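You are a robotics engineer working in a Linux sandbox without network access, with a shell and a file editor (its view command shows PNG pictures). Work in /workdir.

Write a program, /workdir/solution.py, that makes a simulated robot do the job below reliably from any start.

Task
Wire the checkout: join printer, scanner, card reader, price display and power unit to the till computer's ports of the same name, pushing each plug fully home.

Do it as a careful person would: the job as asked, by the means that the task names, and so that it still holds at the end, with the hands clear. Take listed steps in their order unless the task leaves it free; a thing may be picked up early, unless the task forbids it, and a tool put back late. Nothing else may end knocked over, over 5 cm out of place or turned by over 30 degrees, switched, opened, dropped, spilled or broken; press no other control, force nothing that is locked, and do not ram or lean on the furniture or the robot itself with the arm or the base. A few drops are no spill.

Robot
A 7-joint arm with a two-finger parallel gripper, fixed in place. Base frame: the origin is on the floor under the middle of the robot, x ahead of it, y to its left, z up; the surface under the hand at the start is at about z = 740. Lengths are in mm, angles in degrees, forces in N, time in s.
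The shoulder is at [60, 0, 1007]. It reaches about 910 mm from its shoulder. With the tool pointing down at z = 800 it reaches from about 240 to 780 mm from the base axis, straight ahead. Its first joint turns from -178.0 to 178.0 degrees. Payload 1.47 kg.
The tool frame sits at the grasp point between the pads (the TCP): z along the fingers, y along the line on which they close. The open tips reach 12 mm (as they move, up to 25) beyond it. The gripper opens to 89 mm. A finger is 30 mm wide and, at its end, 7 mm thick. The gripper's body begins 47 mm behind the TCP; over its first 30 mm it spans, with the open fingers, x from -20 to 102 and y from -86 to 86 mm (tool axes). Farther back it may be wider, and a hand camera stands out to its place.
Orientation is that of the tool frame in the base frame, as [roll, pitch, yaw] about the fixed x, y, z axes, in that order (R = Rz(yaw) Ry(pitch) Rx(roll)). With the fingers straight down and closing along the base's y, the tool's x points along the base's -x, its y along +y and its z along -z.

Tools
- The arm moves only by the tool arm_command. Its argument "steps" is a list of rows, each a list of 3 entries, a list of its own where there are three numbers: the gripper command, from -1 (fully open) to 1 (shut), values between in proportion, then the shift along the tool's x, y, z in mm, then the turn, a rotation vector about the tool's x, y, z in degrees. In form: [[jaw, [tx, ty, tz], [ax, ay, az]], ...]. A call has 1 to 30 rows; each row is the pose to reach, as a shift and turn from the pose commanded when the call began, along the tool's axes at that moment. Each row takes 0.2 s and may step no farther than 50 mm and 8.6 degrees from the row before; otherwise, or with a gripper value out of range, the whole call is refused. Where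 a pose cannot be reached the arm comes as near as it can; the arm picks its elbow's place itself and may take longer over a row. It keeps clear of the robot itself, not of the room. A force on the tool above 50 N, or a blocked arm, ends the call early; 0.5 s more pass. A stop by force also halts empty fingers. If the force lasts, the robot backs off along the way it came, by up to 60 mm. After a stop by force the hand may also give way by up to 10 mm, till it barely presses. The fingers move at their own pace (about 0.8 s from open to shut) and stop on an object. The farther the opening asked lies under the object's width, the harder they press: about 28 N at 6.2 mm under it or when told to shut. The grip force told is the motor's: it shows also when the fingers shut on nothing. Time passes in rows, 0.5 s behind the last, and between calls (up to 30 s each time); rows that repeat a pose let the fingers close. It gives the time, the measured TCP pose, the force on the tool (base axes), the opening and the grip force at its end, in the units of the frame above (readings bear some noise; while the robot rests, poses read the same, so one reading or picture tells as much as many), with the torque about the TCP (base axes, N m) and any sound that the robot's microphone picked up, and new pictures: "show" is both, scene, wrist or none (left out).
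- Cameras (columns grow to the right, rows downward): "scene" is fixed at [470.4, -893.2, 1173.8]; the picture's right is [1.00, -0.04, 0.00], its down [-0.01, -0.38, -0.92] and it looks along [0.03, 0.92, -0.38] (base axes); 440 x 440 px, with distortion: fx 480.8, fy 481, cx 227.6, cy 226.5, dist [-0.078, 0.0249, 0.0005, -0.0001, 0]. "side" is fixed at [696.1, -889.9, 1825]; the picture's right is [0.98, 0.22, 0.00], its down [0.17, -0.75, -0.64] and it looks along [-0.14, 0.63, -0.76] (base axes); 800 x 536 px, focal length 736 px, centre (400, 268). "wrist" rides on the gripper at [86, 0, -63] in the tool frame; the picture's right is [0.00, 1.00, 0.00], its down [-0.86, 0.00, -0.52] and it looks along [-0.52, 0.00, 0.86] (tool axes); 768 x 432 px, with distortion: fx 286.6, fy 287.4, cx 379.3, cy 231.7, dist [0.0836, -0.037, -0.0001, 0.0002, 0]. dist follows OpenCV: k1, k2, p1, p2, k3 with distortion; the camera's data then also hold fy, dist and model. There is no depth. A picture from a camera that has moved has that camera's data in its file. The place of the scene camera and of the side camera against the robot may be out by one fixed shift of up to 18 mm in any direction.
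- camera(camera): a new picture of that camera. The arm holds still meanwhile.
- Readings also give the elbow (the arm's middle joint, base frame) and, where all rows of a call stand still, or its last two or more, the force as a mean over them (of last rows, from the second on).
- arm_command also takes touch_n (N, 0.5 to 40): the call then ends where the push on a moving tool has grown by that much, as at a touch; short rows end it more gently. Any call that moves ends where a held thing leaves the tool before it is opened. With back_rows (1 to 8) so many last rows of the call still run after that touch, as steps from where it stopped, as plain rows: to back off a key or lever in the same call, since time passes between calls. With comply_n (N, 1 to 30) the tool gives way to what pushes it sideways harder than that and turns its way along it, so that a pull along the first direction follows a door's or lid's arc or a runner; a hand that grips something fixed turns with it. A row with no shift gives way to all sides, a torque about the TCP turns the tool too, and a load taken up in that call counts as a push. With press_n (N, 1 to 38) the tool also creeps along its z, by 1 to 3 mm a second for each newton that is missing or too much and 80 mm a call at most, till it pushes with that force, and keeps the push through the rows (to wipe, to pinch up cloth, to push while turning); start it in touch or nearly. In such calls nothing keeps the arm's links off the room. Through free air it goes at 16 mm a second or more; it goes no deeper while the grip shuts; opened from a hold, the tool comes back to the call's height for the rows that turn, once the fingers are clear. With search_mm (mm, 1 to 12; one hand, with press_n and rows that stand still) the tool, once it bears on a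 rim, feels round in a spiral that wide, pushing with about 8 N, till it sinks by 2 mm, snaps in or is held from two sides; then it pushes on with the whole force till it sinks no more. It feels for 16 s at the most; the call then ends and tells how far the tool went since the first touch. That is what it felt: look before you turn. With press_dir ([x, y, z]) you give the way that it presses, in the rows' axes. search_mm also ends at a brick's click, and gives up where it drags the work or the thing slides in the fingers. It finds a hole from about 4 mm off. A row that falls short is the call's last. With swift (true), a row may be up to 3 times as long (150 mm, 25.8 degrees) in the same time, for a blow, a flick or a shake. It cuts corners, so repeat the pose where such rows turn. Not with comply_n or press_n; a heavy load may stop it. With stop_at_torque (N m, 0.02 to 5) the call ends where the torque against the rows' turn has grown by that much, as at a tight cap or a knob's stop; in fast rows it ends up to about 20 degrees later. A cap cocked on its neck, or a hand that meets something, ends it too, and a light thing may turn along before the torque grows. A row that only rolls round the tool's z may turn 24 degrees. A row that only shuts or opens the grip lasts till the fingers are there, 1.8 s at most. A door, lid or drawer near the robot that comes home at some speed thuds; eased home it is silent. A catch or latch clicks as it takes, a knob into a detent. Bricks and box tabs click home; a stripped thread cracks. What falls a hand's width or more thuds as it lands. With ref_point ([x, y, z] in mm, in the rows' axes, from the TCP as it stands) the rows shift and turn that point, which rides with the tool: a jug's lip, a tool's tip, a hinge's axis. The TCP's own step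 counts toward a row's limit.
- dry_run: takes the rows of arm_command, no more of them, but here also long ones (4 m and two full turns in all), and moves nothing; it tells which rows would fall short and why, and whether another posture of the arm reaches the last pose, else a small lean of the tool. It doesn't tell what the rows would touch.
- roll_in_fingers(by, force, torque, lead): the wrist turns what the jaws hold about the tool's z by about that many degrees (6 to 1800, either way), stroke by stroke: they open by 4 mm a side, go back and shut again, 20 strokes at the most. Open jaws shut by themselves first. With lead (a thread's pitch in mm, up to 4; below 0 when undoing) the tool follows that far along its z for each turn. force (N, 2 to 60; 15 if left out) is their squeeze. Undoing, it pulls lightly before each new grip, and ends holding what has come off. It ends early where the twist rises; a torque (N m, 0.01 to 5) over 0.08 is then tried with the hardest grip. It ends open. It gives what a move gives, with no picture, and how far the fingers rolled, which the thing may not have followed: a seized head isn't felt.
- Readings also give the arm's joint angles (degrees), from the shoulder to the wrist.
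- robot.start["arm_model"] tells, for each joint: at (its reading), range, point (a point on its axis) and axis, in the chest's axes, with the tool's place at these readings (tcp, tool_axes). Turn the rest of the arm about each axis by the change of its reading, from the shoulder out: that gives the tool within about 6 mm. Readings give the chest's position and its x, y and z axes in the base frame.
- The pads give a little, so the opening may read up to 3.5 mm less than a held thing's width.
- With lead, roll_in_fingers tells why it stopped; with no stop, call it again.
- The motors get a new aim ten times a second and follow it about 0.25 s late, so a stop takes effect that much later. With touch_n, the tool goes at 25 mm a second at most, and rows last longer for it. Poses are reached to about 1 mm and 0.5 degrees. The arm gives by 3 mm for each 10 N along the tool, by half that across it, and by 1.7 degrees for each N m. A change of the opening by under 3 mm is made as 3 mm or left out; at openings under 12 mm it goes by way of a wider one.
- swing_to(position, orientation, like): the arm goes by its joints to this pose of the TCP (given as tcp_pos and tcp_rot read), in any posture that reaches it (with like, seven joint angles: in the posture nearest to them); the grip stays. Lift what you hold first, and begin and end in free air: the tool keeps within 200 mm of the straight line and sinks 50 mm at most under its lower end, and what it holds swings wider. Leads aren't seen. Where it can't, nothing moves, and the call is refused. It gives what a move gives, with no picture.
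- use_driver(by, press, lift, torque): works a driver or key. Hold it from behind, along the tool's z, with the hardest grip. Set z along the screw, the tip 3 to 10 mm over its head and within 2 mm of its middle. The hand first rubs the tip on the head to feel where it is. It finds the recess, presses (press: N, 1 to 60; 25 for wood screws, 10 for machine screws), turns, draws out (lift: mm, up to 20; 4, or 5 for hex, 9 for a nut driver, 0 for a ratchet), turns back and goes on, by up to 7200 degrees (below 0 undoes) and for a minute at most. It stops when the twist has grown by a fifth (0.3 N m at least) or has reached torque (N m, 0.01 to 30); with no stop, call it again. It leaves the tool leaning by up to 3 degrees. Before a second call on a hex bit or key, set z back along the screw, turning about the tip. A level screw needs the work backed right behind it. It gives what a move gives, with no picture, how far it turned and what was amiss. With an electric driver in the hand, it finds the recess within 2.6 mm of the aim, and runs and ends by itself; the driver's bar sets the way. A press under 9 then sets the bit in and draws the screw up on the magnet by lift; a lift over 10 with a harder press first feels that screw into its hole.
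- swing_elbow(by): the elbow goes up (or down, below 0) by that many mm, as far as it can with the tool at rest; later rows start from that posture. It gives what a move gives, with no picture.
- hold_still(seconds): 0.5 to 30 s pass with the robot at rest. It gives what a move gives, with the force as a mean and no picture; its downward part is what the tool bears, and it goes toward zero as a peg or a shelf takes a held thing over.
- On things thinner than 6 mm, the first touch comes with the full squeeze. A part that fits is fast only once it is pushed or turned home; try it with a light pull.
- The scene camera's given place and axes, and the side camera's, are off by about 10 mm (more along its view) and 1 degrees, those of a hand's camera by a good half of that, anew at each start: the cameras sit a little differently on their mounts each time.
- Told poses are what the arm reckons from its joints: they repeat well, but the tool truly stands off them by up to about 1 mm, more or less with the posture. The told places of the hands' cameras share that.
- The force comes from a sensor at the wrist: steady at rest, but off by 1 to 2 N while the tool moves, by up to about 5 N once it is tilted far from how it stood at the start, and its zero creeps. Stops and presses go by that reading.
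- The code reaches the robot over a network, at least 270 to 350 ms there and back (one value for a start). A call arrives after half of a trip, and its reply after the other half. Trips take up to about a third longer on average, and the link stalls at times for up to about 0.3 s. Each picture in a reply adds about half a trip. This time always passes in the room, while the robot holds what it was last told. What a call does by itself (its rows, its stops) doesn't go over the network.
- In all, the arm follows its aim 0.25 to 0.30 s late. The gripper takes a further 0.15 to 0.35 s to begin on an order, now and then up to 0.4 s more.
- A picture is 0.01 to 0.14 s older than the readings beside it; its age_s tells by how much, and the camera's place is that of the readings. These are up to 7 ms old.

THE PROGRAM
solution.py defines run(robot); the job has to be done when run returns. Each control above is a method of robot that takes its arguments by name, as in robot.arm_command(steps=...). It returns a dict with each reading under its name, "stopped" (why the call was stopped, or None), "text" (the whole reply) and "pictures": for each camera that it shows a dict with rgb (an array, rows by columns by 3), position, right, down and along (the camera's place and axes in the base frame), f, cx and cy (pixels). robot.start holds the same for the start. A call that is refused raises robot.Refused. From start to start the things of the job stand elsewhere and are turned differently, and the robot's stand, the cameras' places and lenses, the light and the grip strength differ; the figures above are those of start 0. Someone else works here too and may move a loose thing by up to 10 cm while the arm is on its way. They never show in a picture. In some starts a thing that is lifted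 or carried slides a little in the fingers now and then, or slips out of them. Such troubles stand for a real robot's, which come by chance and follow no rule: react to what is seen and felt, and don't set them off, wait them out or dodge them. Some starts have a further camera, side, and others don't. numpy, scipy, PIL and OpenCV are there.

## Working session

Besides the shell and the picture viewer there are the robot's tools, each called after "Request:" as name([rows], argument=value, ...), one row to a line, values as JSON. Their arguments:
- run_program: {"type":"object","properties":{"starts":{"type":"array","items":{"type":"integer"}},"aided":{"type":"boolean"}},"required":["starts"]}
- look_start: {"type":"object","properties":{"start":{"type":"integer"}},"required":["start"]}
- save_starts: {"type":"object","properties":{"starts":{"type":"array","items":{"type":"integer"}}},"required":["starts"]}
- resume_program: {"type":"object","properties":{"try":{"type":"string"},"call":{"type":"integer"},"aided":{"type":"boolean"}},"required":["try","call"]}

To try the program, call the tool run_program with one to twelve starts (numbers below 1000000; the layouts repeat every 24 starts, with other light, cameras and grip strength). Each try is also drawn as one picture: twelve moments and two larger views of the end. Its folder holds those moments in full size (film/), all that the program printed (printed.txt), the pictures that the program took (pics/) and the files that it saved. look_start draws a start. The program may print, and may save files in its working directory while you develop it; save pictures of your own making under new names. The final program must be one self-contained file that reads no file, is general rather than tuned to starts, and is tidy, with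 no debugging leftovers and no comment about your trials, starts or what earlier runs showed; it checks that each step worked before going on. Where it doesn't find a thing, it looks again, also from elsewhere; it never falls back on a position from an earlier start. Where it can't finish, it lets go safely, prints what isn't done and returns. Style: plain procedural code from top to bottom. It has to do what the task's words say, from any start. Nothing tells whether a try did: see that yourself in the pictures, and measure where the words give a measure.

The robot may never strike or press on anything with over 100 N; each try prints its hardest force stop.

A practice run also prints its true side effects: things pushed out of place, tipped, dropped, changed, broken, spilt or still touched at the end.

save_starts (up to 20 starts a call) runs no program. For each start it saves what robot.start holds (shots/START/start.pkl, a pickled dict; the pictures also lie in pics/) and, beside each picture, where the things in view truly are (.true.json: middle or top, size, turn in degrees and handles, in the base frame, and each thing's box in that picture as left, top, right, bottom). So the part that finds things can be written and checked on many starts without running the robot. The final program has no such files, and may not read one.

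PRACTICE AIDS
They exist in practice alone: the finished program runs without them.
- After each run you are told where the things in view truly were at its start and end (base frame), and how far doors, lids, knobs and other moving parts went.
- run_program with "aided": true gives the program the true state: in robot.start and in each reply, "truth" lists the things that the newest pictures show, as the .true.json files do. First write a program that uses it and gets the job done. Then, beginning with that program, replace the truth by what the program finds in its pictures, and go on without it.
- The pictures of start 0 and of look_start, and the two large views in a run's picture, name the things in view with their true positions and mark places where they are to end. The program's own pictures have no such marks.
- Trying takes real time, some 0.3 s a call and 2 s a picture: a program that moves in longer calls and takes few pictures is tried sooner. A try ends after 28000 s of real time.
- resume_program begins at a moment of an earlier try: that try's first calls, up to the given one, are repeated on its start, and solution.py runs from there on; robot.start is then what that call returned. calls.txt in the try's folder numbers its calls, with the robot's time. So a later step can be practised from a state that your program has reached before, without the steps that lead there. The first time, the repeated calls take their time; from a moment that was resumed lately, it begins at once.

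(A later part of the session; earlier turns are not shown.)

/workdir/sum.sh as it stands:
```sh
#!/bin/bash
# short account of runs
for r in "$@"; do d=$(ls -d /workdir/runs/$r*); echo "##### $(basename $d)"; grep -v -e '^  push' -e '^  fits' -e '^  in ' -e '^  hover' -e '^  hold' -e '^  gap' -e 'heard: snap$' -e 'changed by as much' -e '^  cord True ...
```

```bash
cd /workdir; ./sum.sh 013 014 015 016
```

```text
##### 
/workdir/runs/013_start6/log.txt:ports 33 [-0.3 5.4 -1.6 0.5 -0.5 -0] [712.1 -70.1 771.5] [-421 -324 -224 -127 -80 -34 11 58 155 285] /workdir/runs/013_start6/log.txt:== step 2 call 35 b:(604,225,-30)(653,307,-31) g:(575,-133,33)(524,-51,34) y:(654,46,-7)(665,141,-8) w:(592,-403,-28)(637,-318,-26) r:(674,-161,-8)(689,-65,-9) /workdir/runs/013_start6/log.txt:park yellow [469.6 94.5 765.1] -218.19 0.00 -1 0.11 /workdir/runs/013_start6/log.txt:== step 3 call 44 b:(603,225,-30)(652,308,-30) g:(575,-133,33)(524,-51,33) y:(425,40,-2)(446,147,-1) w:(592,-404,-29)(638,-318,-27) r:(673,-161,-9)(689,-65,-8) /workdir/runs/013_start6/log.txt:plan blue [652.5 307.8 746.5 -30.3] 285.25 True (15, 0, -1) /workdir/runs/013_start6/log.txt:== step 4 call 55 b:(603,225,-31)(638,284,-12) g:(575,-133,33)(524,-51,34) y:(426,40,-1)(446,147,-1) w:(592,-403,-29)(637,-318,-26) r:(673,-161,-8)(688,-65,-8) /workdir/runs/013_start6/log.txt:plan blue [637.7 284.5 746.5 -12.1] 285.25 True (15, 0, -1) /workdir/runs/013_start6/log.txt:== step 5 call 66 b:(604,225,-30)(638,285,-10) g:(575,-133,32)(524,-51,33) y:(426,40,-2)(447,146,-2) w:(592,-404,-29)(637,-319,-26) r:(673,-161,-9)(689,-65,-8) /workdir/runs/013_start6/log.txt:park red [490.5 -49.9 765.1] -226.19 30.00 -1 1.89 /workdir/runs/013_start6/log.txt:  cord False 19.90 /workdir/runs/013_start6/log.txt:== step 6 call 73 b:(604,225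,-30)(638,285,-10) g:(576,-133,32)(524,-50,33) y:(426,40,-2)(447,147,-2) w:(592,-403,-29)(638,-318,-26) r:(673,-161,-9)(689,-65,-8) /workdir/runs/013_start6/log.txt:park red [513.4 -90.3 765.1] -226.19 30.00 -1 1.85 /workdir/runs/013_start6/log.txt:== step 7 call 82 b:(603,225,-30)(638,285,-10) g:(424,-100,54) y:(426,40,-2)(447,147,-2) w:(592,-404,-29)(637,-319,-26) r:(459,-73,10)(472,-35,-7) /workdir/runs/013_start6/log.txt:plan white [637.2 -318.7 746.5 -26] -80.41 True (15, 0, -1) /workdir/runs/013_start6/log.txt:== step 8 call 93 b:(604,225,-30)(638,285,-10) g:(423,-100,54) y:(426,40,-2)(447,147,-2) w:(596,-401,-54)(638,-81,6) r:(459,-73,10)(472,-35,-7) /workdir/runs/013_start6/log.txt:plan white [595.7 -400.9 746.5 -54] -324.23 True (15, 0, 1) /workdir/runs/013_start6/log.txt:== step 9 call 105 b:(603,225,-30)(638,286,-10) g:(424,-99,55) y:(426,41,-2)(446,147,-2) w:(637,-324,-2)(640,-85,26) r:(459,-72,11)(472,-34,-7) /workdir/runs/013_start6/log.txt:park white [468.4 -247.3 765.1] -190.19 -90.00 1 0.16 /workdir/runs/013_start6/log.txt:== step 10 call 114 b:(604,225,-30)(638,286,-10) g:(424,-100,54) y:(426,41,-2)(447,147,-2) w:(452,-367,14)(459,-210,18) r:(460,-73,11)(473,-34,-6) /workdir/runs/013_start6/log.txt:plan red [459.5 -72.7 746.5 10.8] -421.01 True (15, 0, 1) /workdir/runs/013_start6/log.txt:== step 11 call 125 b:(604,225,-30)(638,286,-10) y:(426,41,0)(447,148,-2) w:(452,-367,15)(467,-254,-5) r:(637,-424,-7)(533,-66,89) /workdir/runs/013_start6/log.txt:plan yellow [426.1 40.6 746.5 0.3] -224.30 True (15, 0, 1) /workdir/runs/013_start6/log.txt:== step 12 call 136 b:(604,225,-30)(638,286

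/workdir/runs/013_start6/printed.txt:  File "/workdir/devlog.py", line 11, in g
/workdir/runs/013_start6/printed.txt:    r=f(**kw); s.n+=1; L.append((name,kw,r))
/workdir/runs/013_start6/printed.txt:    return self._answer()
/workdir/runs/013_start6/printed.txt:           ~~~~~~~~~~~~^^
/workdir/runs/013_start6/printed.txt:    raise Refused(got["refused"])
/workdir/runs/013_start6/printed.txt:Refused: row 1 steps farther than a row can; nothing moved
##### 

##### 

##### 
basename: extra operand ‘/workdir/runs/013_start20’
Try 'basename --help' for more information.
grep: /workdir/runs/013_start0: Is a directory
grep: /workdir/runs/013_start13: Is a directory
grep: /workdir/runs/013_start20: Is a directory
grep: /workdir/runs/013_start0: Is a directory
grep: /workdir/runs/013_start13: Is a directory
grep: /workdir/runs/013_start20: Is a directory
ls: cannot access '/workdir/runs/014*': No such file or directory
basename: missing operand
Try 'basename --help' for more information.
grep: /log.txt: No such file or directory
grep: /printed.txt: No such file or directory
ls: cannot access '/workdir/runs/015*': No such file or directory
basename: missing operand
Try 'basename --help' for more information.
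grep: /log.txt: No such file or directory
grep: /printed.txt: No such file or directory
ls: cannot access '/workdir/runs/016*': No such file or directory
basename: missing operand
Try 'basename --help' for more information.
grep: /log.txt: No such file or directory
grep: /printed.txt: No such file or directory
```

```bash
cd /workdir && ls && wc -l src/*.py && cat build.sh sum.sh last.sh && cat src/a_base.py src/d_motion.py
```

```text
__pycache__
build.sh
dev.py
devlog.py
exp.py
ik0.py
last.sh
lib.py
lib0.py
maps.py
mont.py
pics
runs
scn.py
shots
solution.py
src
start0
sum.sh
t_col.py
t_find.py
t_fing.py
t_fit.py
t_hold.py
t_lay.py
t_map.py
t_ports.py
t_sh.py
t_share.py
tmp
   55 src/a_base.py
   61 src/b_ports.py
  148 src/c_plugs.py
  163 src/d_motion.py
   90 src/e_survey.py
  100 src/f_table.py
  159 src/g_hand.py
  253 src/h_job.py
 1029 total
#!/bin/bash
cd /workdir
rm -f resume.json
[ -n "$1" ] && echo "{\"run\":\"$1\",\"call\":$2}" > resume.json
( cat src/a_base.py; echo; echo "import sys; sys.path.insert(0,'/workdir')"; echo "from devlog import *"; cat src/[b-z]_*.py ) > solution.py
python3 -m py_compile solution.py
#!/bin/bash
# short account of runs
for r in "$@"; do d=$(ls -d /workdir/runs/$r*); echo "##### $(basename $d)"; grep -v -e '^  push' -e '^  fits' -e '^  in ' -e '^  hover' -e '^  hold' -e '^  gap' -e 'heard: snap$' -e 'changed by as much' -e '^  cord True' $d/log.txt | sed 's/^== step \([0-9]*\) call \([0-9]*\).*/[\1@\2]/; s/^plan \([a-z]*\) \[\([0-9-]*\)[.0-9]* \([0-9-]*\)[.0-9]* [0-9.]* \([0-9-]*\)[.0-9]*\] \([0-9-]*\)[.0-9]* True (\([0-9]*\), \([0-9]\), \(-*1\))/\1(\2,\3,\4)>\5/' | tr '\n' ' ' | cut -c1-3000; echo; grep -v '^$' $d/printed.txt | tail -8 | cut -c1-200; done
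#!/bin/bash
cat $(ls -d /workdir/runs/* | tail -1)/log.txt
import cv2
import numpy as np
from scipy.optimize import least_squares
from scipy.spatial import cKDTree
from scipy.spatial.transform import Rotation

TABLE_Z = 740.0
PORT_Z = 771.0
PATCH = np.array([16.0, 12.0])
HOLE = {"blue": (6.7, 2.7), "green": (6.7, 2.7), "yellow": (6.6, 4.6), "white": (7.8, 2.9), "red": (3.2, 3.2)}


def turn(axis, degrees):
    return Rotation.from_euler(axis, degrees, degrees=True).as_matrix()


def hand_axes(yaw, lean):
    """Tool axes for a hand that heads along yaw, with its wrist leaned back by lean."""
    return turn("z", yaw) @ turn("y", -lean) @ np.diag([-1.0, 1.0, -1.0])


def tool_pose(reply):
    return np.array(reply["tcp_pos"], float), turn("xyz", reply["tcp_rot"])


def camera_pose(picture, mount):
    axes = np.array([picture["right"], picture["down"], picture["along"]], float).T
    place = np.array(picture["position"], float) + axes @ mount[:3]
    return place, axes @ cv2.Rodrigues(np.radians(mount[3:]))[0]


def to_pixels(picture, local):
    """Pixels of points that are given in the camera's axes."""
    depth = np.maximum(local[..., 2], 1e-3)
    x, y = local[..., 0] / depth, local[..., 1] / depth
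    k1, k2, p1, p2 = picture.get("dist", np.zeros(5))[:4]
    r2 = np.minimum(x * x + y * y, 2.6)
    gain = 1 + k1 * r2 + k2 * r2 * r2
    u = x * gain + 2 * p1 * x * y + p2 * (r2 + 2 * x * x)
    v = y * gain + p1 * (r2 + 2 * y * y) + 2 * p2 * x * y
    return np.stack([picture["f"] * u + picture["cx"], picture.get("fy", picture["f"]) * v + picture["cy"]], -1)


def project(picture, mount, points):
    place, axes = camera_pose(picture, mount)
    return to_pixels(picture, (points - place) @ axes)


def sample(image, pixels, outside=0.0):
    pixels = np.clip(pixels, -1e4, 1e4).astype(np.float32)
    return cv2.remap(image, pixels[..., 0], pixels[..., 1], cv2.INTER_LINEAR, borderValue=(outside,) * 4)


def plane_points(middle, right, down, columns, rows):
    return middle + columns[None, :, None] * np.array(right) + rows[:, None, None] * np.array(down)


OPEN_MM = 89.0
READY_MM = 32.0
FINGER_TIP = 24.8
FINGER_HALF = 15.0
SAFE_Z = 850.0
ELBOW_ASIDE = np.array([60.0, 72.0, -77.0, 97.0, 82.0, 63.0, 140.0])


def arm_pose(start, angles):
    """Tool place, tool axes and Jacobian at these joint angles."""
    model, chest = start["arm_model"], np.array(start["chest position"])
    rotation, shift, axes, points = np.eye(3), chest, [], []
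    for axis, point, change in zip(np.array(model["axis"]), np.array(model["point"]), angles - model["at"]):
        axes.append(rotation @ axis)
        points.append(rotation @ point + shift)
        joint = cv2.Rodrigues(axis * np.radians(change))[0]
        shift = shift + rotation @ (point - joint @ point)
        rotation = rotation @ joint
    place = rotation @ model["tcp"] + shift
    jacobian = np.vstack([np.cross(axes, place - np.array(points)).T, 300 * np.transpose(axes)])
    return place, rotation @ np.transpose(model["tool_axes"]), jacobian


def joint_angles(start, pose, side):
    """Joint angles for a tool pose with the elbow to the left (side 1) or right (-1), or None."""
    angles = ELBOW_ASIDE * [side, 1, side, 1, side, 1, side]
    angles[0] += np.degrees(np.arctan2(pose[0][1], pose[0][0]))
    low, high = (np.array(start["arm_model"]["range"]) + [7, -7]).T
    low[3], low[5], high[1] = 42, 15, 100
    for _ in range(80):
        place, axes, jacobian = arm_pose(start, angles)
        error = np.r_[pose[0] - place, 300 * Rotation.from_matrix(pose[1] @ axes.T).as_rotvec()]
        if np.linalg.norm(error) < 0.5:
            return angles
        error *= min(1, 40 / np.linalg.norm(error))
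        for _ in range(2):
            change = np.degrees(jacobian.T @ np.linalg.solve(jacobian @ jacobian.T + 100 * np.eye(6), error))
            jacobian = jacobian * ~((angles + change < low) | (angles + change > high))
        angles = np.clip(angles + change, low, high)
    return None


def side_for(work, poses):
    """The elbow side from which all these poses are reached, the present one if it will do, or None."""
    for side in (work["side"], -work["side"]):
        if all(joint_angles(work["robot"].start, pose, side) is not None for pose in poses):
            return side
    return None


def hand_ahead(axes, opening):
    """How far the hand stands out from the TCP along the base's x."""
    half = opening / 2
    corners = [(x, side * y, z) for side in (-1, 1) for x, y, z in (
        (-15, half + 9, 25), (15, half + 9, 25), (-15, half + 14, 8), (-15, half + 22, -15), (-16, half + 38, -42),
        (16, half + 38, -42), (-22, 62, -77), (22, 62, -77), (-62, 30, -120), (105, 22, -60))]
    return (np.array(corners) @ axes[0]).max()


def note_reply(work, reply):
    work["reply"] = reply
    work["heard"] += str(reply.get("heard") or "")
    return reply


def move(work, poses, opening=None, pace=45.0, pause=0, **options):
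    """Goes through the poses in straight lines, at most pace mm a row; gives the last reply."""
    if opening is not None:
        work["opening"] = opening
    jaw = 1 - 2 * work["opening"] / OPEN_MM
    path = [work["aim"]]
    for place, axes in poses:
        from_place, from_axes = path[-1]
        swing = Rotation.from_matrix(from_axes.T @ axes).as_rotvec()
        count = int(max(1, np.ceil(np.linalg.norm(place - from_place) / pace - 1e-6),
                        np.ceil(np.degrees(np.linalg.norm(swing)) / 6)))
        path += [(from_place + (place - from_place) * part, from_axes @ cv2.Rodrigues(swing * part)[0])
                 for part in np.arange(1, count + 1) / count]
    path = path[1:] + path[-1:] * pause
    show = options.pop("show", None)
    while path:
        rows, path = path[:30], path[30:]
        place, axes = work["aim"]
        steps = [[jaw, (axes.T @ (p - place)).tolist(), Rotation.from_matrix(axes.T @ a).as_rotvec(degrees=True).tolist()]
                 for p, a in rows]
        shown = {"show": show} if show and not path else {}
        reply = note_reply(work, work["robot"].arm_command(steps=steps, **options, **shown))
        work["aim"] = rows[-1]
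        if reply["stopped"] or "press_n" in options:
            work["aim"] = tool_pose(reply)
            break
        if np.linalg.norm(reply["contact_force"]) < 2 and not is_at(work, work["aim"], 2.0, 1.0):
            work["aim"] = tool_pose(reply)
    return reply


def settle(work, pose):
    """Takes out what the arm missed of a pose in free air."""
    for _ in range(2):
        if not is_at(work, pose, 0.7, 0.6):
            work["aim"] = tool_pose(work["reply"])
            move(work, [pose], pace=10)


def shifted(pose, x=0.0, y=0.0, z=0.0):
    return pose[0] + [x, y, z], pose[1]


def is_at(work, pose, millimetres=6.0, degrees=3.0):
    place, axes = tool_pose(work["reply"])
    return (np.linalg.norm(place - pose[0]) < millimetres
            and Rotation.from_matrix(axes.T @ pose[1]).magnitude() < np.radians(degrees))


def raised(pose, height):
    return shifted(pose, z=max(0.0, height - pose[0][2]))


def change_side(work, side, toward):
    """Swings the elbow and wrist over, high above the table and far from the devices."""
    place, axes = work["aim"]
    if place[2] < 940 or place[0] > 520:
        move(work, [raised(work["aim"], SAFE_Z), (np.array([min(place[0], 500), place[1], max(place[2], 960)]), axes)])
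    y = np.clip(toward, -250, 250)
    pose = np.array([450, y, 980.0]), hand_axes(np.degrees(np.arctan2(y, 450)) + 20 * side, 5)
    note_reply(work, work["robot"].swing_to(
        position=pose[0].tolist(), orientation=Rotation.from_matrix(pose[1]).as_euler("xyz", degrees=True).tolist(),
        like=joint_angles(work["robot"].start, pose, side).tolist()))
    work["aim"] = tool_pose(work["reply"]) if work["reply"]["stopped"] else pose
    work["side"] = side


def travel(work, pose, side=None, **options):
    """Takes the empty hand to a pose by way of free air; tells whether it got there."""
    side = side or side_for(work, [pose])
    if side is None:
        return False
    if side != work["side"]:
        change_side(work, side, pose[0][1])
    height = min(SAFE_Z, max(work["aim"][0][2], pose[0][2]) + 0.2 * np.linalg.norm((work["aim"][0] - pose[0])[:2]))
    corners = [raised(work["aim"], height), raised(pose, height), pose]
    move(work, [corner for corner, before in zip(corners, [work["aim"]] + corners)
                if corner is pose or np.linalg.norm(corner[0] - before[0]) > 1], READY_MM, **options)
    return is_at(work, pose)


def view_pose(work, target, yaw, lean, distance, clearance=25.0):
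    """Tool pose from which the hand camera looks at target, with the hand clear of the devices."""
    axes = hand_axes(yaw, lean)
    sight = axes @ turn("y", -33) @ [0, 0, 1]
    place = target - distance * sight - axes @ work["camera_in_hand"]
    while place[0] + hand_ahead(axes, READY_MM) > work["face_x"] - clearance:
        place = place - 5 * axes @ turn("y", -45) @ [0, 0, 1] * [1, 1, 0] - [2, 0, 0]
    return place, axes


def look_from(work, pose, side=None):
    """The hand camera's picture from this pose, or None if the arm doesn't get there."""
    if travel(work, pose, side, show="wrist"):
        return work["reply"]["pictures"]["wrist"]
    return None
```

```bash
cd /workdir && cat src/f_table.py src/g_hand.py
```

```text
CELL = 2.0
LOOP_DEPTH = 215.0


def seat_of(port, out=0.0):
    """Middle of a plug that is home in this port, or that much further out."""
    return port["place"] - [BODY[0] + out, 0, 0]


def ports_of(work, colour):
    return [port for port in work["ports"] if port["colour"] == colour]


def open_ports(work, colour):
    return [port for port in ports_of(work, colour) if not port["done"]]


def share_in(work, picture, colour):
    return lead_share(picture, work["table_colour"], colour)


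def look_down(work, eye):
    """A picture of the table from a camera at eye, or None."""
    for yaw in (0, 12, 24, 36):
        axes = hand_axes(work["side"] * yaw, -1)
        pose = eye - axes @ work["camera_in_hand"], axes
        if side_for(work, [pose]) == work["side"]:
            break
    return look_from(work, pose)


def cord_points(work, picture, colour, low, high):
    """Points of the table between the corners low and high on which something of this lead's colour lies."""
    points = plane_points(np.array([0, 0, TABLE_Z + 3]), [0, 1, 0], [1, 0, 0],
                          np.arange(low[1], high[1], CELL), np.arange(low[0], high[0], CELL))
    image = cv2.GaussianBlur(picture["rgb"].astype(np.float32), (0, 0), 0.6)
    rgb = sample(image, project(picture, work["mount"], points))
    colours = log_colour(rgb) - work["table_colour"]
    lighter = colours[..., 2] - cv2.blur(colours[..., 2], (21, 21))
    along, aside = toward(colours, (0, 0), TINT[colour])
    covered = (along > (0.55 if colour == "white" else 0.25)) & (aside < 0.38 * along) & (rgb.min(-1) > 0)
    if colour in ("white", "blue"):
        covered &= lighter > 0.1 if colour == "white" else (lighter < 0) | (along > 0.6)
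    return points[covered][:, :2]


def longest_run(points):
    """Those of the points that hang together like a lead: long, thin and broken by short gaps only."""
    if len(points) < 20:
        return points[:0]
    cells = tuple(np.round((points - points.min(0)) / CELL).astype(int).T + 10)
    image = np.zeros(np.max(cells, 1) + 11, np.float32)
    image[cells] = 1
    image[cv2.dilate(cv2.blur(image, (25, 25)), np.ones((45, 45))) > 0.6] = 0
    image[cv2.blur(image, (5, 5)) < 0.14] = 0
    _, labels, boxes, _ = cv2.connectedComponentsWithStats(cv2.dilate(image.astype(np.uint8), np.ones((13, 13))))
    lengths = np.hypot(boxes[:, 2], boxes[:, 3]) * (np.arange(len(boxes)) > 0)
    return points[(lengths[labels[cells]] > max(0.3 * lengths.max(), 30)) & (image[cells] > 0)]


def loose_plugs(work, picture, colour, low, high):
    """Plugs of this colour that the picture shows on the table, as (quality, pose)."""
    seats = [project(picture, work["mount"], seat_of(port)) for port in ports_of(work, colour) if port["done"]]
    return [(quality, pose) for quality, pose in plugs_on_table(picture, work["mount"], share_in(work, picture, colour), low, high)
            if quality > 1.5 and all(np.linalg.norm(project(picture, work["mount"], pose[:3]) - seat) > 9 for seat in seats)]


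def look_at_table(work, aside):
    """For each lead, the points that it covers and its loose plugs from right to left."""
    right, left = work["ports"][0]["place"][1] - 110, work["ports"][-1]["place"][1] + 170
    middle, front = (right + left) / 2 - 20, work["face_x"] - 12
    cords = {colour: [np.zeros((0, 2))] for colour in HOLE}
    found = {colour: [] for colour in HOLE}
    halves = [(middle - 210, right, middle), (middle + 210, middle, left)]
    for y, low, high in sorted(halves, key=lambda half: abs(half[0] - work["aim"][0][1])):
        picture = look_down(work, np.array([front - 318 + 0.7 * abs(aside), y + aside, TABLE_Z + 420 - abs(aside)]))
        if picture is None:
            continue
        work.setdefault("table_colour", table_colour(picture))
        for colour in HOLE:
            cords[colour].append(cord_points(work, picture, colour, (230, low), (front, high)))
            if open_ports(work, colour):
                found[colour] += loose_plugs(work, picture, colour, (260, max(right, low - 80)), (front, min(left, high + 80)))
    leads = {}
    for colour in HOLE:
        plugs = []
        for _, pose in sorted(found[colour], key=lambda plug: -plug[0]):
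            if len(plugs) < len(open_ports(work, colour)) and all(np.linalg.norm(pose[:2] - other[:2]) > 18 for other in plugs):
                plugs.append(pose)
        leads[colour] = {"cord": longest_run(np.vstack(cords[colour])), "plugs": sorted(plugs, key=lambda pose: pose[1])}
    return leads


def clutter(leads, colour):
    """A search tree of the points that the other leads cover."""
    others = [lead for name, lead in leads.items() if name != colour]
    noses = [plug[:2] + (BODY[0] + 9) * plug_axes(plug)[:2, 0] for lead in others for plug in lead["plugs"]]
    return cKDTree(np.vstack([np.zeros(2)] + noses + [lead["cord"] for lead in others]))


NOSE = {"blue": 9.0, "green": 9.0, "yellow": 13.0, "white": 9.0, "red": 10.0}


def grip_pose(plug, lean, back=0.0, gap=1.5):
    """Tool pose that takes a plug by its sides, with the fingers behind its front and gap above its underside."""
    sine, cosine = np.sin(np.radians(lean)), np.cos(np.radians(lean))
    ahead = BODY[0] - 4 - back - FINGER_TIP * sine - FINGER_HALF * cosine
    place = plug[:3] + ahead * turn("z", plug[3])[:, 0]
    place[2] = max(TABLE_Z + gap, plug[2] - BODY[2] + 1) + FINGER_TIP * cosine + FINGER_HALF * sine
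    return place, hand_axes(plug[3], lean)


def hold_of(tool, plug):
    """How a plug sits in the hand: its middle in the tool's axes, and the hand's lean against it."""
    nose = tool[1].T @ plug_axes(plug)[:, 0]
    return tool[1].T @ (plug[:3] - tool[0]), np.degrees(np.arctan2(nose[2], -nose[0]))


def tool_for(hold, middle, yaw=0.0):
    """Tool pose that brings the held plug level to this place."""
    axes = hand_axes(yaw, hold[1])
    return middle - axes @ hold[0], axes


def held_plug(work, hold):
    place, axes = tool_pose(work["reply"])
    yaw, drop, roll = Rotation.from_matrix(axes @ hand_axes(0, hold[1]).T).as_euler("ZYX", degrees=True)
    return np.r_[place + axes @ hold[0], yaw, -drop, roll]


def is_holding(work):
    return 17 < work["reply"]["grip_width"] < 21


def room_ahead(work, pose):
    return work["face_x"] - pose[0][0] - hand_ahead(pose[1], READY_MM)


def measure_hold(work, colour, hold):
    """The hold as the newest picture shows it, allowing for a plug that has slid or tipped in the fingers."""
    picture = work["reply"]["pictures"]["wrist"]
    views = [(picture, share_in(work, picture, colour))]
    fits = []
    for tip, sink, forward in ((0, 0, 0), (0, 3, 0), (0, 0, 4), (0, 0, -4), (12, 3, 0), (24, 5, 0), (-12, 0, 0)):
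        guess = held_plug(work, (hold[0] + [-forward, 0, sink], hold[1] - tip))
        plug, seen = fit_plug(views, work["mount"], guess, np.array([3, 3, 3, 0.2, 6, 0.2]), (6, 3, 1.5))
        fits.append((seen + (0.12 if not fits else 0), plug))
    say('  fits', np.array([fit[0] for fit in fits]) * 100)
    return hold_of(tool_pose(work["reply"]), max(fits, key=lambda fit: fit[0])[1])


def carry_path(work, hold, plug, middle, yaw):
    """Tool poses that bring a held plug in an arc over the other leads to middle."""
    way = middle - plug[:3]
    arc = np.clip(0.4 * np.linalg.norm(way[:2]) - 30, 0, 80)
    swing = (yaw - plug[3] + 180) % 360 - 180
    path = []
    for part in np.linspace(0.04, 1, 9):
        place = plug[:3] + way * part
        place[2] = max(middle[2], LYING_Z + 45) + arc * np.sqrt(4 * part * (1 - part))
        pose = tool_for(hold, place, plug[3] + swing * min(1, 1.25 * part))
        path.append(shifted(pose, x=min(0, room_ahead(work, pose) - 4)))
    return path


def plan_grip(work, plug, middle, yaw, port=None):
    """Lean, setback and elbow side with which a plug is taken and brought to middle, or None."""
    for lean in (15, 20, 25, 30, 8):
        back = next((back for back in (0, 4, 8) if room_ahead(work, grip_pose(plug, lean, back)) > 2), None)
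        if back is None:
            continue
        grip = grip_pose(plug, lean, back)
        hold = hold_of(grip, plug)
        poses = [tool_for(hold, seat_of(port, -6))] if port else []
        side = side_for(work, poses + [grip] + carry_path(work, hold, plug, middle, yaw)[::2])
        if side:
            return lean, back, side
    return None


def let_go(work):
    """Opens the hand with no push left on it, draws it up and looks."""
    if np.linalg.norm(work["reply"]["contact_force"]) > 3:
        move(work, [tool_pose(work["reply"])])
    move(work, [work["aim"]], READY_MM)
    move(work, [shifted(work["aim"], x=-3, z=20), shifted(work["aim"], x=-8, z=45)], pace=15, show="wrist")
    return work["reply"].get("pictures", {}).get("wrist")


def cords_beside(work, picture, colour, plug):
    """Whether another lead lies where the fingers come down beside this plug."""
    points = np.vstack([cord_points(work, picture, other, plug[:2] - 40, plug[:2] + 40) for other in HOLE if other != colour])
    along, aside = ((points - plug[:2]) @ plug_axes(plug)[:2, :2]).T
    return np.sum((-22 < along) & (along < 4) & (13 < np.abs(aside)) & (np.abs(aside) < 25)) > 5


def take_plug(work, colour, plug, lean, back, side):
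    """Takes a plug after a last look at it; gives its pose and the hold, or None."""
    picture = look_from(work, shifted(grip_pose(plug, lean, back), z=40), side)
    if picture is None:
        return None
    share = share_in(work, picture, colour)
    plug, seen = fit_plug([(picture, share)], work["mount"], plug, np.array([6, 6, 1, 10, 3, 2]), (12, 6, 3, 1.5))
    grip = grip_pose(plug, lean, back, 4.5 if cords_beside(work, picture, colour, plug) else 1.5)
    say('  hover', plug, seen, plug_likeness(picture, work["mount"], share, plug), grip[0][2])
    if seen < 0.4 or plug_likeness(picture, work["mount"], share, plug) < 0.6 or room_ahead(work, grip) < 0:
        return None
    move(work, [shifted(grip, z=16)], pace=15)
    move(work, [grip], pace=5, touch_n=4)
    if work["aim"][0][2] < grip[0][2] + 4:
        move(work, [work["aim"]], 0.0)
    if not is_holding(work):
        say('  no hold', work["reply"]["grip_width"])
        let_go(work)
        return None
    middle, tilt = hold_of(tool_pose(work["reply"]), plug)
    return plug, (middle * [1, 0, 1], tilt)


def put_down(work, hold, middle, yaw):
    pose = tool_for(hold, middle, yaw)
    move(work, [raised(pose, work["aim"][0][2]), shifted(pose, z=15)], pace=20)
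    move(work, [shifted(pose, z=0.5)], pace=4, touch_n=3)
    let_go(work)


def push_home(work, port, hold):
    """Brings the held plug into its port and pushes till it snaps in; tells whether it did."""
    nose = NOSE[port["colour"]]
    before = tool_for(hold, seat_of(port, nose + 4))
    move(work, [tool_for(hold, seat_of(port, nose + 12)), before], pace=10)
    settle(work, before)
    work["heard"] = work["heard"].replace("snap", "")
    move(work, [tool_for(hold, seat_of(port, 1))], pace=1.5, touch_n=12)
    say('  in', seat_of(port) - held_plug(work, hold)[:3], work["reply"]['contact_force'])
    if is_holding(work) and held_plug(work, hold)[0] < seat_of(port, nose - 2.5)[0]:
        move(work, [work["aim"]], pause=2, press_n=11, press_dir=work["aim"][1][0].tolist(), search_mm=5)
    limit = min(24 + 5 * port["tries"], 34)
    port["tries"] += 1
    for _ in range(16):
        push = -work["reply"]["contact_force"][0]
        if "snap" in work["heard"] or not is_holding(work) or push > limit or room_ahead(work, tool_pose(work["reply"])) < -3:
            break
        move(work, [shifted(work["aim"], x=np.clip((12 - push) / 3, 1.4, 4))], pace=1.5)
        say('  push', seat_of(port) - held_plug(work, hold)[:3], work["reply"]['contact_force'])
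    return "snap" in work["heard"]


def gap_at(work, picture, port):
    """How far the picture shows a plug standing out from its seat in this port, or None with no plug there."""
    share = share_in(work, picture, port["colour"])
    fits = [fit_plug([(picture, share)], work["mount"], np.r_[seat_of(port, out), 0, 0, 0],
                     np.array([3, 1, 0.3, 2, 1, 1]), (4, 2, 1.5)) for out in (0, 4, 8)]
    plug, seen = max(fits, key=lambda fit: fit[1])
    likeness = plug_likeness(picture, work["mount"], share, plug)
    say('  gap', port['colour'], seat_of(port)[0] - plug[0], seen, likeness)
    return seat_of(port)[0] - plug[0] if seen > 0.3 and likeness > 0.65 else None
```

```bash
cd /workdir && cat src/h_job.py; cat devlog.py lib.py
```

```text
HOME_GAP = 3.2
NEAREST_MM = 255.0


def above_port(port):
    return seat_of(port, 30) + [0, 0, 32]


def free_spot(work, leads, colour, near):
    """A place close to near where a plug can be put down clear of the other leads."""
    spots = plane_points(np.r_[near[:2], LYING_Z], [0, 1, 0], [1, 0, 0], np.arange(-70, 71, 10.0), np.arange(-120, 41, 10.0))
    spots = spots.reshape(-1, 3)
    merit = np.minimum(clutter(leads, colour).query(spots[:, :2])[0], 35) - 0.15 * np.linalg.norm(spots[:, :2] - near[:2], axis=1)
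    merit -= np.maximum(spots[:, 0] - work["face_x"] + 70, 0)
    for port in ports_of(work, colour):
        merit -= port["done"] * np.maximum(np.linalg.norm(spots - port["place"], axis=1) - 340, 0)
    return spots[np.argmax(merit)]


def judge_port(work, port, picture, snapped):
    """Notes from a picture whether the port holds a plug and whether that is home."""
    port["gap"] = gap_at(work, picture, port) if picture else None
    port["done"] = bool(snapped and port["gap"] is not None and port["gap"] < HOME_GAP)


def plug_in(work, leads, plug, port):
    """One attempt at bringing this plug home in this port."""
    colour = port["colour"]
    middle, yaw = above_port(port), 0.0
    plan = plan_grip(work, plug, middle, yaw, port)
    direct = plan is not None
    if not direct:
        way = middle - plug[:3]
        middle = free_spot(work, leads, colour, plug[:3] + way * min(1, 50 / np.linalg.norm(way)))
        yaw = np.degrees(np.arctan2(middle[1], middle[0]))
        plan = plan_grip(work, plug, middle, yaw)
    say('plan', colour, plug[:4], port['place'][1], direct, plan)
    taken = take_plug(work, colour, plug, *plan) if plan else None
    if taken is None:
        return
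    plug, hold = taken
    if port["gap"] is not None:
        move(work, [shifted(work["aim"], x=-20)], pace=3)
        plug, port["gap"] = held_plug(work, hold), None
        work["heard"] = work["heard"].replace("pop", "")
    reply = move(work, carry_path(work, hold, plug, middle, yaw), pace=22, show="wrist")
    if reply["stopped"] or not is_holding(work):
        let_go(work)
        return
    if not direct:
        put_down(work, hold, middle, yaw)
        return
    now = measure_hold(work, colour, hold)
    say('  hold', hold[0], hold[1], now[0], now[1], held_plug(work, now)[[0, 1, 2, 4]], truth(work, colour, held_plug(work, now)))
    if abs(now[1] - hold[1]) < 9 and room_ahead(work, tool_for(now, seat_of(port))) > -1:
        snapped = push_home(work, port, now)
        if snapped or not is_holding(work):
            judge_port(work, port, let_go(work), snapped)
            return
        move(work, [shifted(work["aim"], x=-30), tool_for(now, middle)], pace=6)
    put_down(work, hold, free_spot(work, leads, colour, seat_of(port, 60)), 0.0)


def cord_grip(work, cord, others, wanted):
    """Tool pose that pinches the cord where it is most wanted and other leads leave room, and the elbow side."""
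    merit = wanted + 1.5 * np.minimum(others.query(cord)[0], 32)
    for point in work["missed"]:
        merit[np.linalg.norm(cord - point, axis=1) < 15] -= 30
    for _ in range(min(6, len(cord))):
        distances = np.linalg.norm(cord - cord[np.argmax(merit)], axis=1)
        stretch = cord[distances < 14]
        along = np.linalg.svd(stretch - stretch.mean(0))[2][0]
        yaw = np.degrees(np.arctan2(along[1], along[0]))
        for side in (work["side"], -work["side"]):
            pose = np.r_[stretch.mean(0), TABLE_Z + FINGER_TIP + 0.3], hand_axes(side * ((side * yaw - 10) % 180 + 10), 0)
            if room_ahead(work, pose) > 10 and joint_angles(work["robot"].start, pose, side) is not None:
                return pose, side
        merit[distances < 20] -= 1000
    return None, None


def drag_cord(work, colour, grip, side, shifts):
    """Pinches a cord at the grip pose, draws it through these shifts from there and lays it down."""
    picture = look_from(work, shifted(grip, z=45), side)
    near = cord_points(work, picture, colour, grip[0][:2] - 12, grip[0][:2] + 13) if picture else []
    if len(near) < 8:
        say('  cord gone')
        return False
    grip = shifted(grip, *(near.mean(0) - grip[0][:2]))
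    move(work, [shifted(grip, z=14)], 20.0, pace=15)
    move(work, [grip], pace=5, touch_n=4)
    held = work["aim"][0][2] < grip[0][2] + 2.5 and 1.5 < move(work, [work["aim"]], 0.0)["grip_width"] < 6
    say('  cord', held, work["reply"]["grip_width"])
    if held:
        path = [(0, 0, 10)] + shifts + [(*shifts[-1][:2], 3)]
        move(work, [shifted(grip, *shift) for shift in path], pace=22)
    else:
        work["missed"].append(grip[0][:2])
    move(work, [work["aim"]], 20.0)
    move(work, [shifted(work["aim"], z=45)])
    return held


def park_lead(work, leads, colour):
    """Draws a loose lead back by its bend, out of the strip where the plugged cords will lie."""
    cord, others = leads[colour]["cord"], clutter(leads, colour)
    grip, side = cord_grip(work, cord, others, cord[:, 0].min() - cord[:, 0])
    if grip is None:
        return False
    back = cord[:, 0].max() - work["face_x"] + LOOP_DEPTH + 25
    follow = 1 - 0.4 * (cord[:, 0] - cord[:, 0].min()) / np.ptp(cord[:, 0])
    goal = np.mean([port["place"][1] for port in ports_of(work, colour)])
    options = []
    for aside in np.arange(-120, 121, 15.0):
        y = grip[0][1] + aside
        ahead = max(-back, max(225, np.sqrt(max(NEAREST_MM ** 2 - y ** 2, 0))) - grip[0][0])
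        shift = np.c_[np.full(len(cord), ahead), aside * follow]
        touching = [np.mean(others.query(cord + part * shift)[0] < 22) for part in (0.25, 0.5, 0.75, 1)]
        outside = max(0, work["ports"][0]["place"][1] - y) + max(0, y - work["ports"][-1]["place"][1] - 60)
        cost = sum(touching) + 3 * touching[-1] + 0.001 * abs(aside) + 0.0005 * abs(y - goal) + 0.01 * outside
        options.append((cost, ahead, aside))
    _, ahead, aside = min(options)
    say('park', colour, grip[0], ahead, aside, side, min(options)[0])
    return drag_cord(work, colour, grip, side, [(ahead / 2, 0.75 * aside, 25), (ahead, aside, 15)])


def tug_end(work, leads, colour, plug):
    """Draws a plug that can't be taken where it lies to a clearer place, by the cord behind it."""
    cord, others = leads[colour]["cord"], clutter(leads, colour)
    if len(cord) < 20:
        return
    plugged = [port["place"][:2] for port in ports_of(work, colour) if port["done"]]
    if plug is None:
        bulk = np.array([len(near) for near in cKDTree(cord).query_ball_point(cord, 12)], float)
        for place in plugged + [seen[:2] for seen in leads[colour]["plugs"]]:
            bulk *= np.linalg.norm(cord - place, axis=1) > 35
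        plug = cord[np.argmax(bulk)]
    grip, side = cord_grip(work, cord, others, -np.abs(np.linalg.norm(cord - plug[:2], axis=1) - 80))
    if grip is None:
        return
    trail = (grip[0][:2] - plug[:2]) / np.linalg.norm(grip[0][:2] - plug[:2])
    options = []
    for angle in np.radians(np.arange(0, 360, 20)):
        shift = 65 * np.array([np.cos(angle), np.sin(angle)])
        place = grip[0][:2] + shift
        cost = 0.3 * shift[0] - 0.4 * shift @ trail - min(others.query(plug[:2] + shift)[0], 35)
        cost += 5 * sum(max(0, np.linalg.norm(place - port) - 270) for port in plugged) + 5 * max(0, 320 - place[0])
        cost += 5 * max(0, 10 - room_ahead(work, shifted(grip, *shift))) + 5 * max(0, work["ports"][0]["place"][1] - 40 - place[1])
        options.append((cost, *shift))
    _, ahead, aside = min(options)
    say('tug', colour, plug[:2], grip[0], ahead, aside)
    drag_cord(work, colour, grip, side, [(ahead / 2, aside / 2, 45), (ahead, aside, 25)])


def in_the_way(work, leads, colour):
    """The loose leads on this lead's way to its ports: those near the devices, and those drawn back."""
    ys = [port["place"][1] for port in ports_of(work, colour)] + [plug[1] for plug in leads[colour]["plugs"]]
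    near, behind = [], []
    for other, lead in leads.items():
        crossed = (lead["cord"][:, 1] > min(ys) - 20) & (lead["cord"][:, 1] < max(ys) + 20)
        if other != colour and len(open_ports(work, other)) == 2 and crossed.sum() > 20:
            ahead = crossed & (lead["cord"][:, 0] > work["face_x"] - LOOP_DEPTH)
            (near if ahead.sum() > 20 and work["drags"][other] < 3 else behind).append(other)
    return near, behind


def next_lead(work, leads):
    """The lead to go on with, and the leads that have to make room for it first."""
    options = []
    for colour in HOLE:
        missing = len(open_ports(work, colour))
        if missing:
            near, behind = in_the_way(work, leads, colour) if missing == 2 else ([], [])
            unseen = missing - len(leads[colour]["plugs"])
            options.append((len(near) + 0.3 * len(behind) + 4 * missing + 0.8 * unseen + 0.6 * work["misses"][colour], colour, near))
    return min(options)[1:]


def next_end(ports, plugs):
    """The plug to take next and its port, so that the two ends neither cross nor lie far apart."""
    if len(ports) == 1:
        return plugs[0], ports[0]
    costs = []
    for first, side in ((0, 1), (1, -1)):
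        apart = plugs[1 - first][:3] - seat_of(ports[first])
        costs.append(np.linalg.norm(apart) + 20 * max(0, 55 - side * apart[1]))
    first = int(np.argmin(costs))
    return plugs[first], ports[first]


def check_ports(work):
    """Looks closely at every port that was done, and reopens those whose plug is not home."""
    work["heard"] = ""
    ports = [port for port in work["ports"][::work["side"]] if port["done"]]
    while ports:
        group = [port for port in ports if abs(port["place"][1] - ports[0]["place"][1]) < 105]
        ports = ports[len(group):]
        for yaw, distance in ((0, 165), (20, 150), (-20, 150)):
            picture = look_from(work, view_pose(work, np.mean([seat_of(port) for port in group], 0), yaw, 12, distance))
            for port in group:
                judge_port(work, port, picture, True)
            group = [port for port in group if not port["done"]]
            if not group:
                break


def next_step(work):
    """Looks at the table and does the one thing that is due: clears the way, or works on one end of a lead."""
    leads = look_at_table(work, (0, 90, -90)[work["stalls"] % 3])
    note_step(work, leads)
    for port in work["ports"]:
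        if not port["done"] and port["gap"] is not None:
            plug_in(work, leads, np.r_[seat_of(port, port["gap"]), 0, 0, 0], port)
            port["gap"] = port["gap"] if port["done"] else None
            return
    colour, near = next_lead(work, leads)
    if near:
        blocker = min(near, key=lambda other: leads[other]["cord"][:, 0].min())
        work["drags"][blocker] += 2 if park_lead(work, leads, blocker) else 1
        return
    ports, plugs = open_ports(work, colour), leads[colour]["plugs"]
    plug, port = next_end(ports, plugs) if len(plugs) == len(ports) else (None, None)
    work["misses"][colour] += 1
    work["stalls"] = work["stalls"] + 1 if port is None else 0
    if work["misses"][colour] % 4 == 3:
        tug_end(work, leads, colour, plug)
    elif port:
        plug_in(work, leads, plug, port)
        work["misses"][colour] *= not port["done"]


def wire_up(work):
    work.update(drags=dict.fromkeys(HOLE, 0), misses=dict.fromkeys(HOLE, 0), stalls=0, missed=[])
    for _ in range(28):
        next_step(work)
        if "pop" in work["heard"] or all(port["done"] for port in work["ports"]):
            check_ports(work)
        if all(port["done"] for port in work["ports"]):
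            return


def run(robot):
    robot = Spy(robot)
    work = restore(robot) if RESUME else begin(robot)
    try:
        if RESUME or find_ports(work):
            note_ports(work)
            wire_up(work)
        travel(work, (np.array([450, 0, 1000.0]), hand_axes(work["side"] * 10, 0)))
    finally:
        save(work)
import pickle, numpy as np, time, os, json
OUT=open('log.txt','w'); L=[]; STEPS=[]; T0=time.time(); SP=[]
def say(*a):
    OUT.write(' '.join(np.array2string(np.round(x,1),suppress_small=True,max_line_width=300,formatter={'float_kind':lambda v:'%g'%v}) if isinstance(x,np.ndarray) else ('%.2f'%x if isinstance(x,float) else str(x)) for x in a)+'\n'); OUT.flush()
KNOWN=('clock','tcp_pos','tcp_rot','contact_force','moment','grip_width','grasp_force','joint angles','elbow','chest position','chest axes',"joints allow a turn about the tool's z of",'mean force','stops so far','taken')
class Spy:
    def __init__(s,robot): s.r=robot; s.start=robot.start; s.Refused=robot.Refused; s.n=0; s.verbose=False; SP.append(s)
    def __getattr__(s,name):
        f=getattr(s.r,name)
        def g(**kw):
            r=f(**kw); s.n+=1; L.append((name,kw,r))
            extra=[l.replace('; the commanded pose is now the measured one','')[:150] for l in r['text'].split('\n') if l.split(':')[0] not in KNOWN]
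            if (extra or s.verbose) and 'tcp_pos' in r: say('  #%d'%s.n,r['tcp_pos'],'F',r['contact_force'],'w',r['grip_width'],*extra)
            return r
        return g
def slim(work): return pickle.loads(pickle.dumps({k:v for k,v in (work or {}).items() if k not in('robot','reply')}))
def save(work=None):
    say('end calls',len(L),'clock',L[-1][2].get('clock'),'real %.0f cpu %.0f'%(time.time()-T0,time.process_time()),'done',''.join(p['colour'][0] if p['done'] else '-' for p in work['ports']))
    pickle.dump((L,slim(work),STEPS,SP[0].start.get('arm_model')),open('L.pkl','wb'))
def note_step(work,leads):
    STEPS.append((len(L),slim(work),leads))
    say('== step',len(STEPS),'call',len(L),' '.join(c[0]+':'+''.join('(%.0f,%.0f,%.0f)'%(p[0],p[1],p[3]) for p in l['plugs']) for c,l in leads.items() if l['plugs']))
def note_ports(work):
    STEPS.append((len(L),slim(work),None))
    say('ports',len(L),work['mount'],np.array([p['place'] for p in work['ports']]).mean(0),np.array([p['place'][1] for p in work['ports']]).round())
def truth(work,colour,near):
    T=[t for t in work['reply'].get('truth',[]) if t['name']==colour+' plug']
    if not T: return ''
    t=min(T,key=lambda t:np.linalg.norm(near[:3]-t['centre'])); return np.r_[t['centre'],(t['yaw']+270)%360-180,t['tilt']-90]
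RESUME=json.load(open('/workdir/resume.json')) if os.path.exists('/workdir/resume.json') else None
def restore(robot):
    D=pickle.load(open('/workdir/runs/%s/L.pkl'%RESUME['run'],'rb'))
    W=[w for n,w,l in D[2] if n==RESUME['call']][0] if len(D)>2 else dict(D[1],side=-1,ports=[dict(p,done=False) for p in D[1]['ports']])
    from scipy.spatial.transform import Rotation
    W.update(robot=robot,reply=robot.start,aim=(np.array(robot.start['tcp_pos'],float),Rotation.from_euler('xyz',robot.start['tcp_rot'],degrees=True).as_matrix()),heard='')
    return W
import glob,pickle,cv2,numpy as np
def say(*a): pass
def truth(*a): return ''
for f in sorted(glob.glob('/workdir/src/[a-z]_*.py')): exec(open(f).read())
def load(run): return pickle.load(open(glob.glob(f'/workdir/runs/{run}*')[0]+'/L.pkl','rb'))
def true_plug(r,near):
    T=[t for t in r.get('truth',[]) if t['name'].endswith(' plug')]
    if not T: return None,None
    t=min(T,key=lambda t:np.linalg.norm(near[:3]-t['centre'])); return t['name'].split()[0],np.r_[t['centre'],(t['yaw']+270)%360-180,t['tilt']-90]
def tile(ims,cols,name='/workdir/tmp/a.png'):
    while len(ims)%cols: ims.append(ims[0]*0)
    cv2.imwrite(name,np.vstack([np.hstack(ims[i:i+cols]) for i in range(0,len(ims),cols)]))
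```

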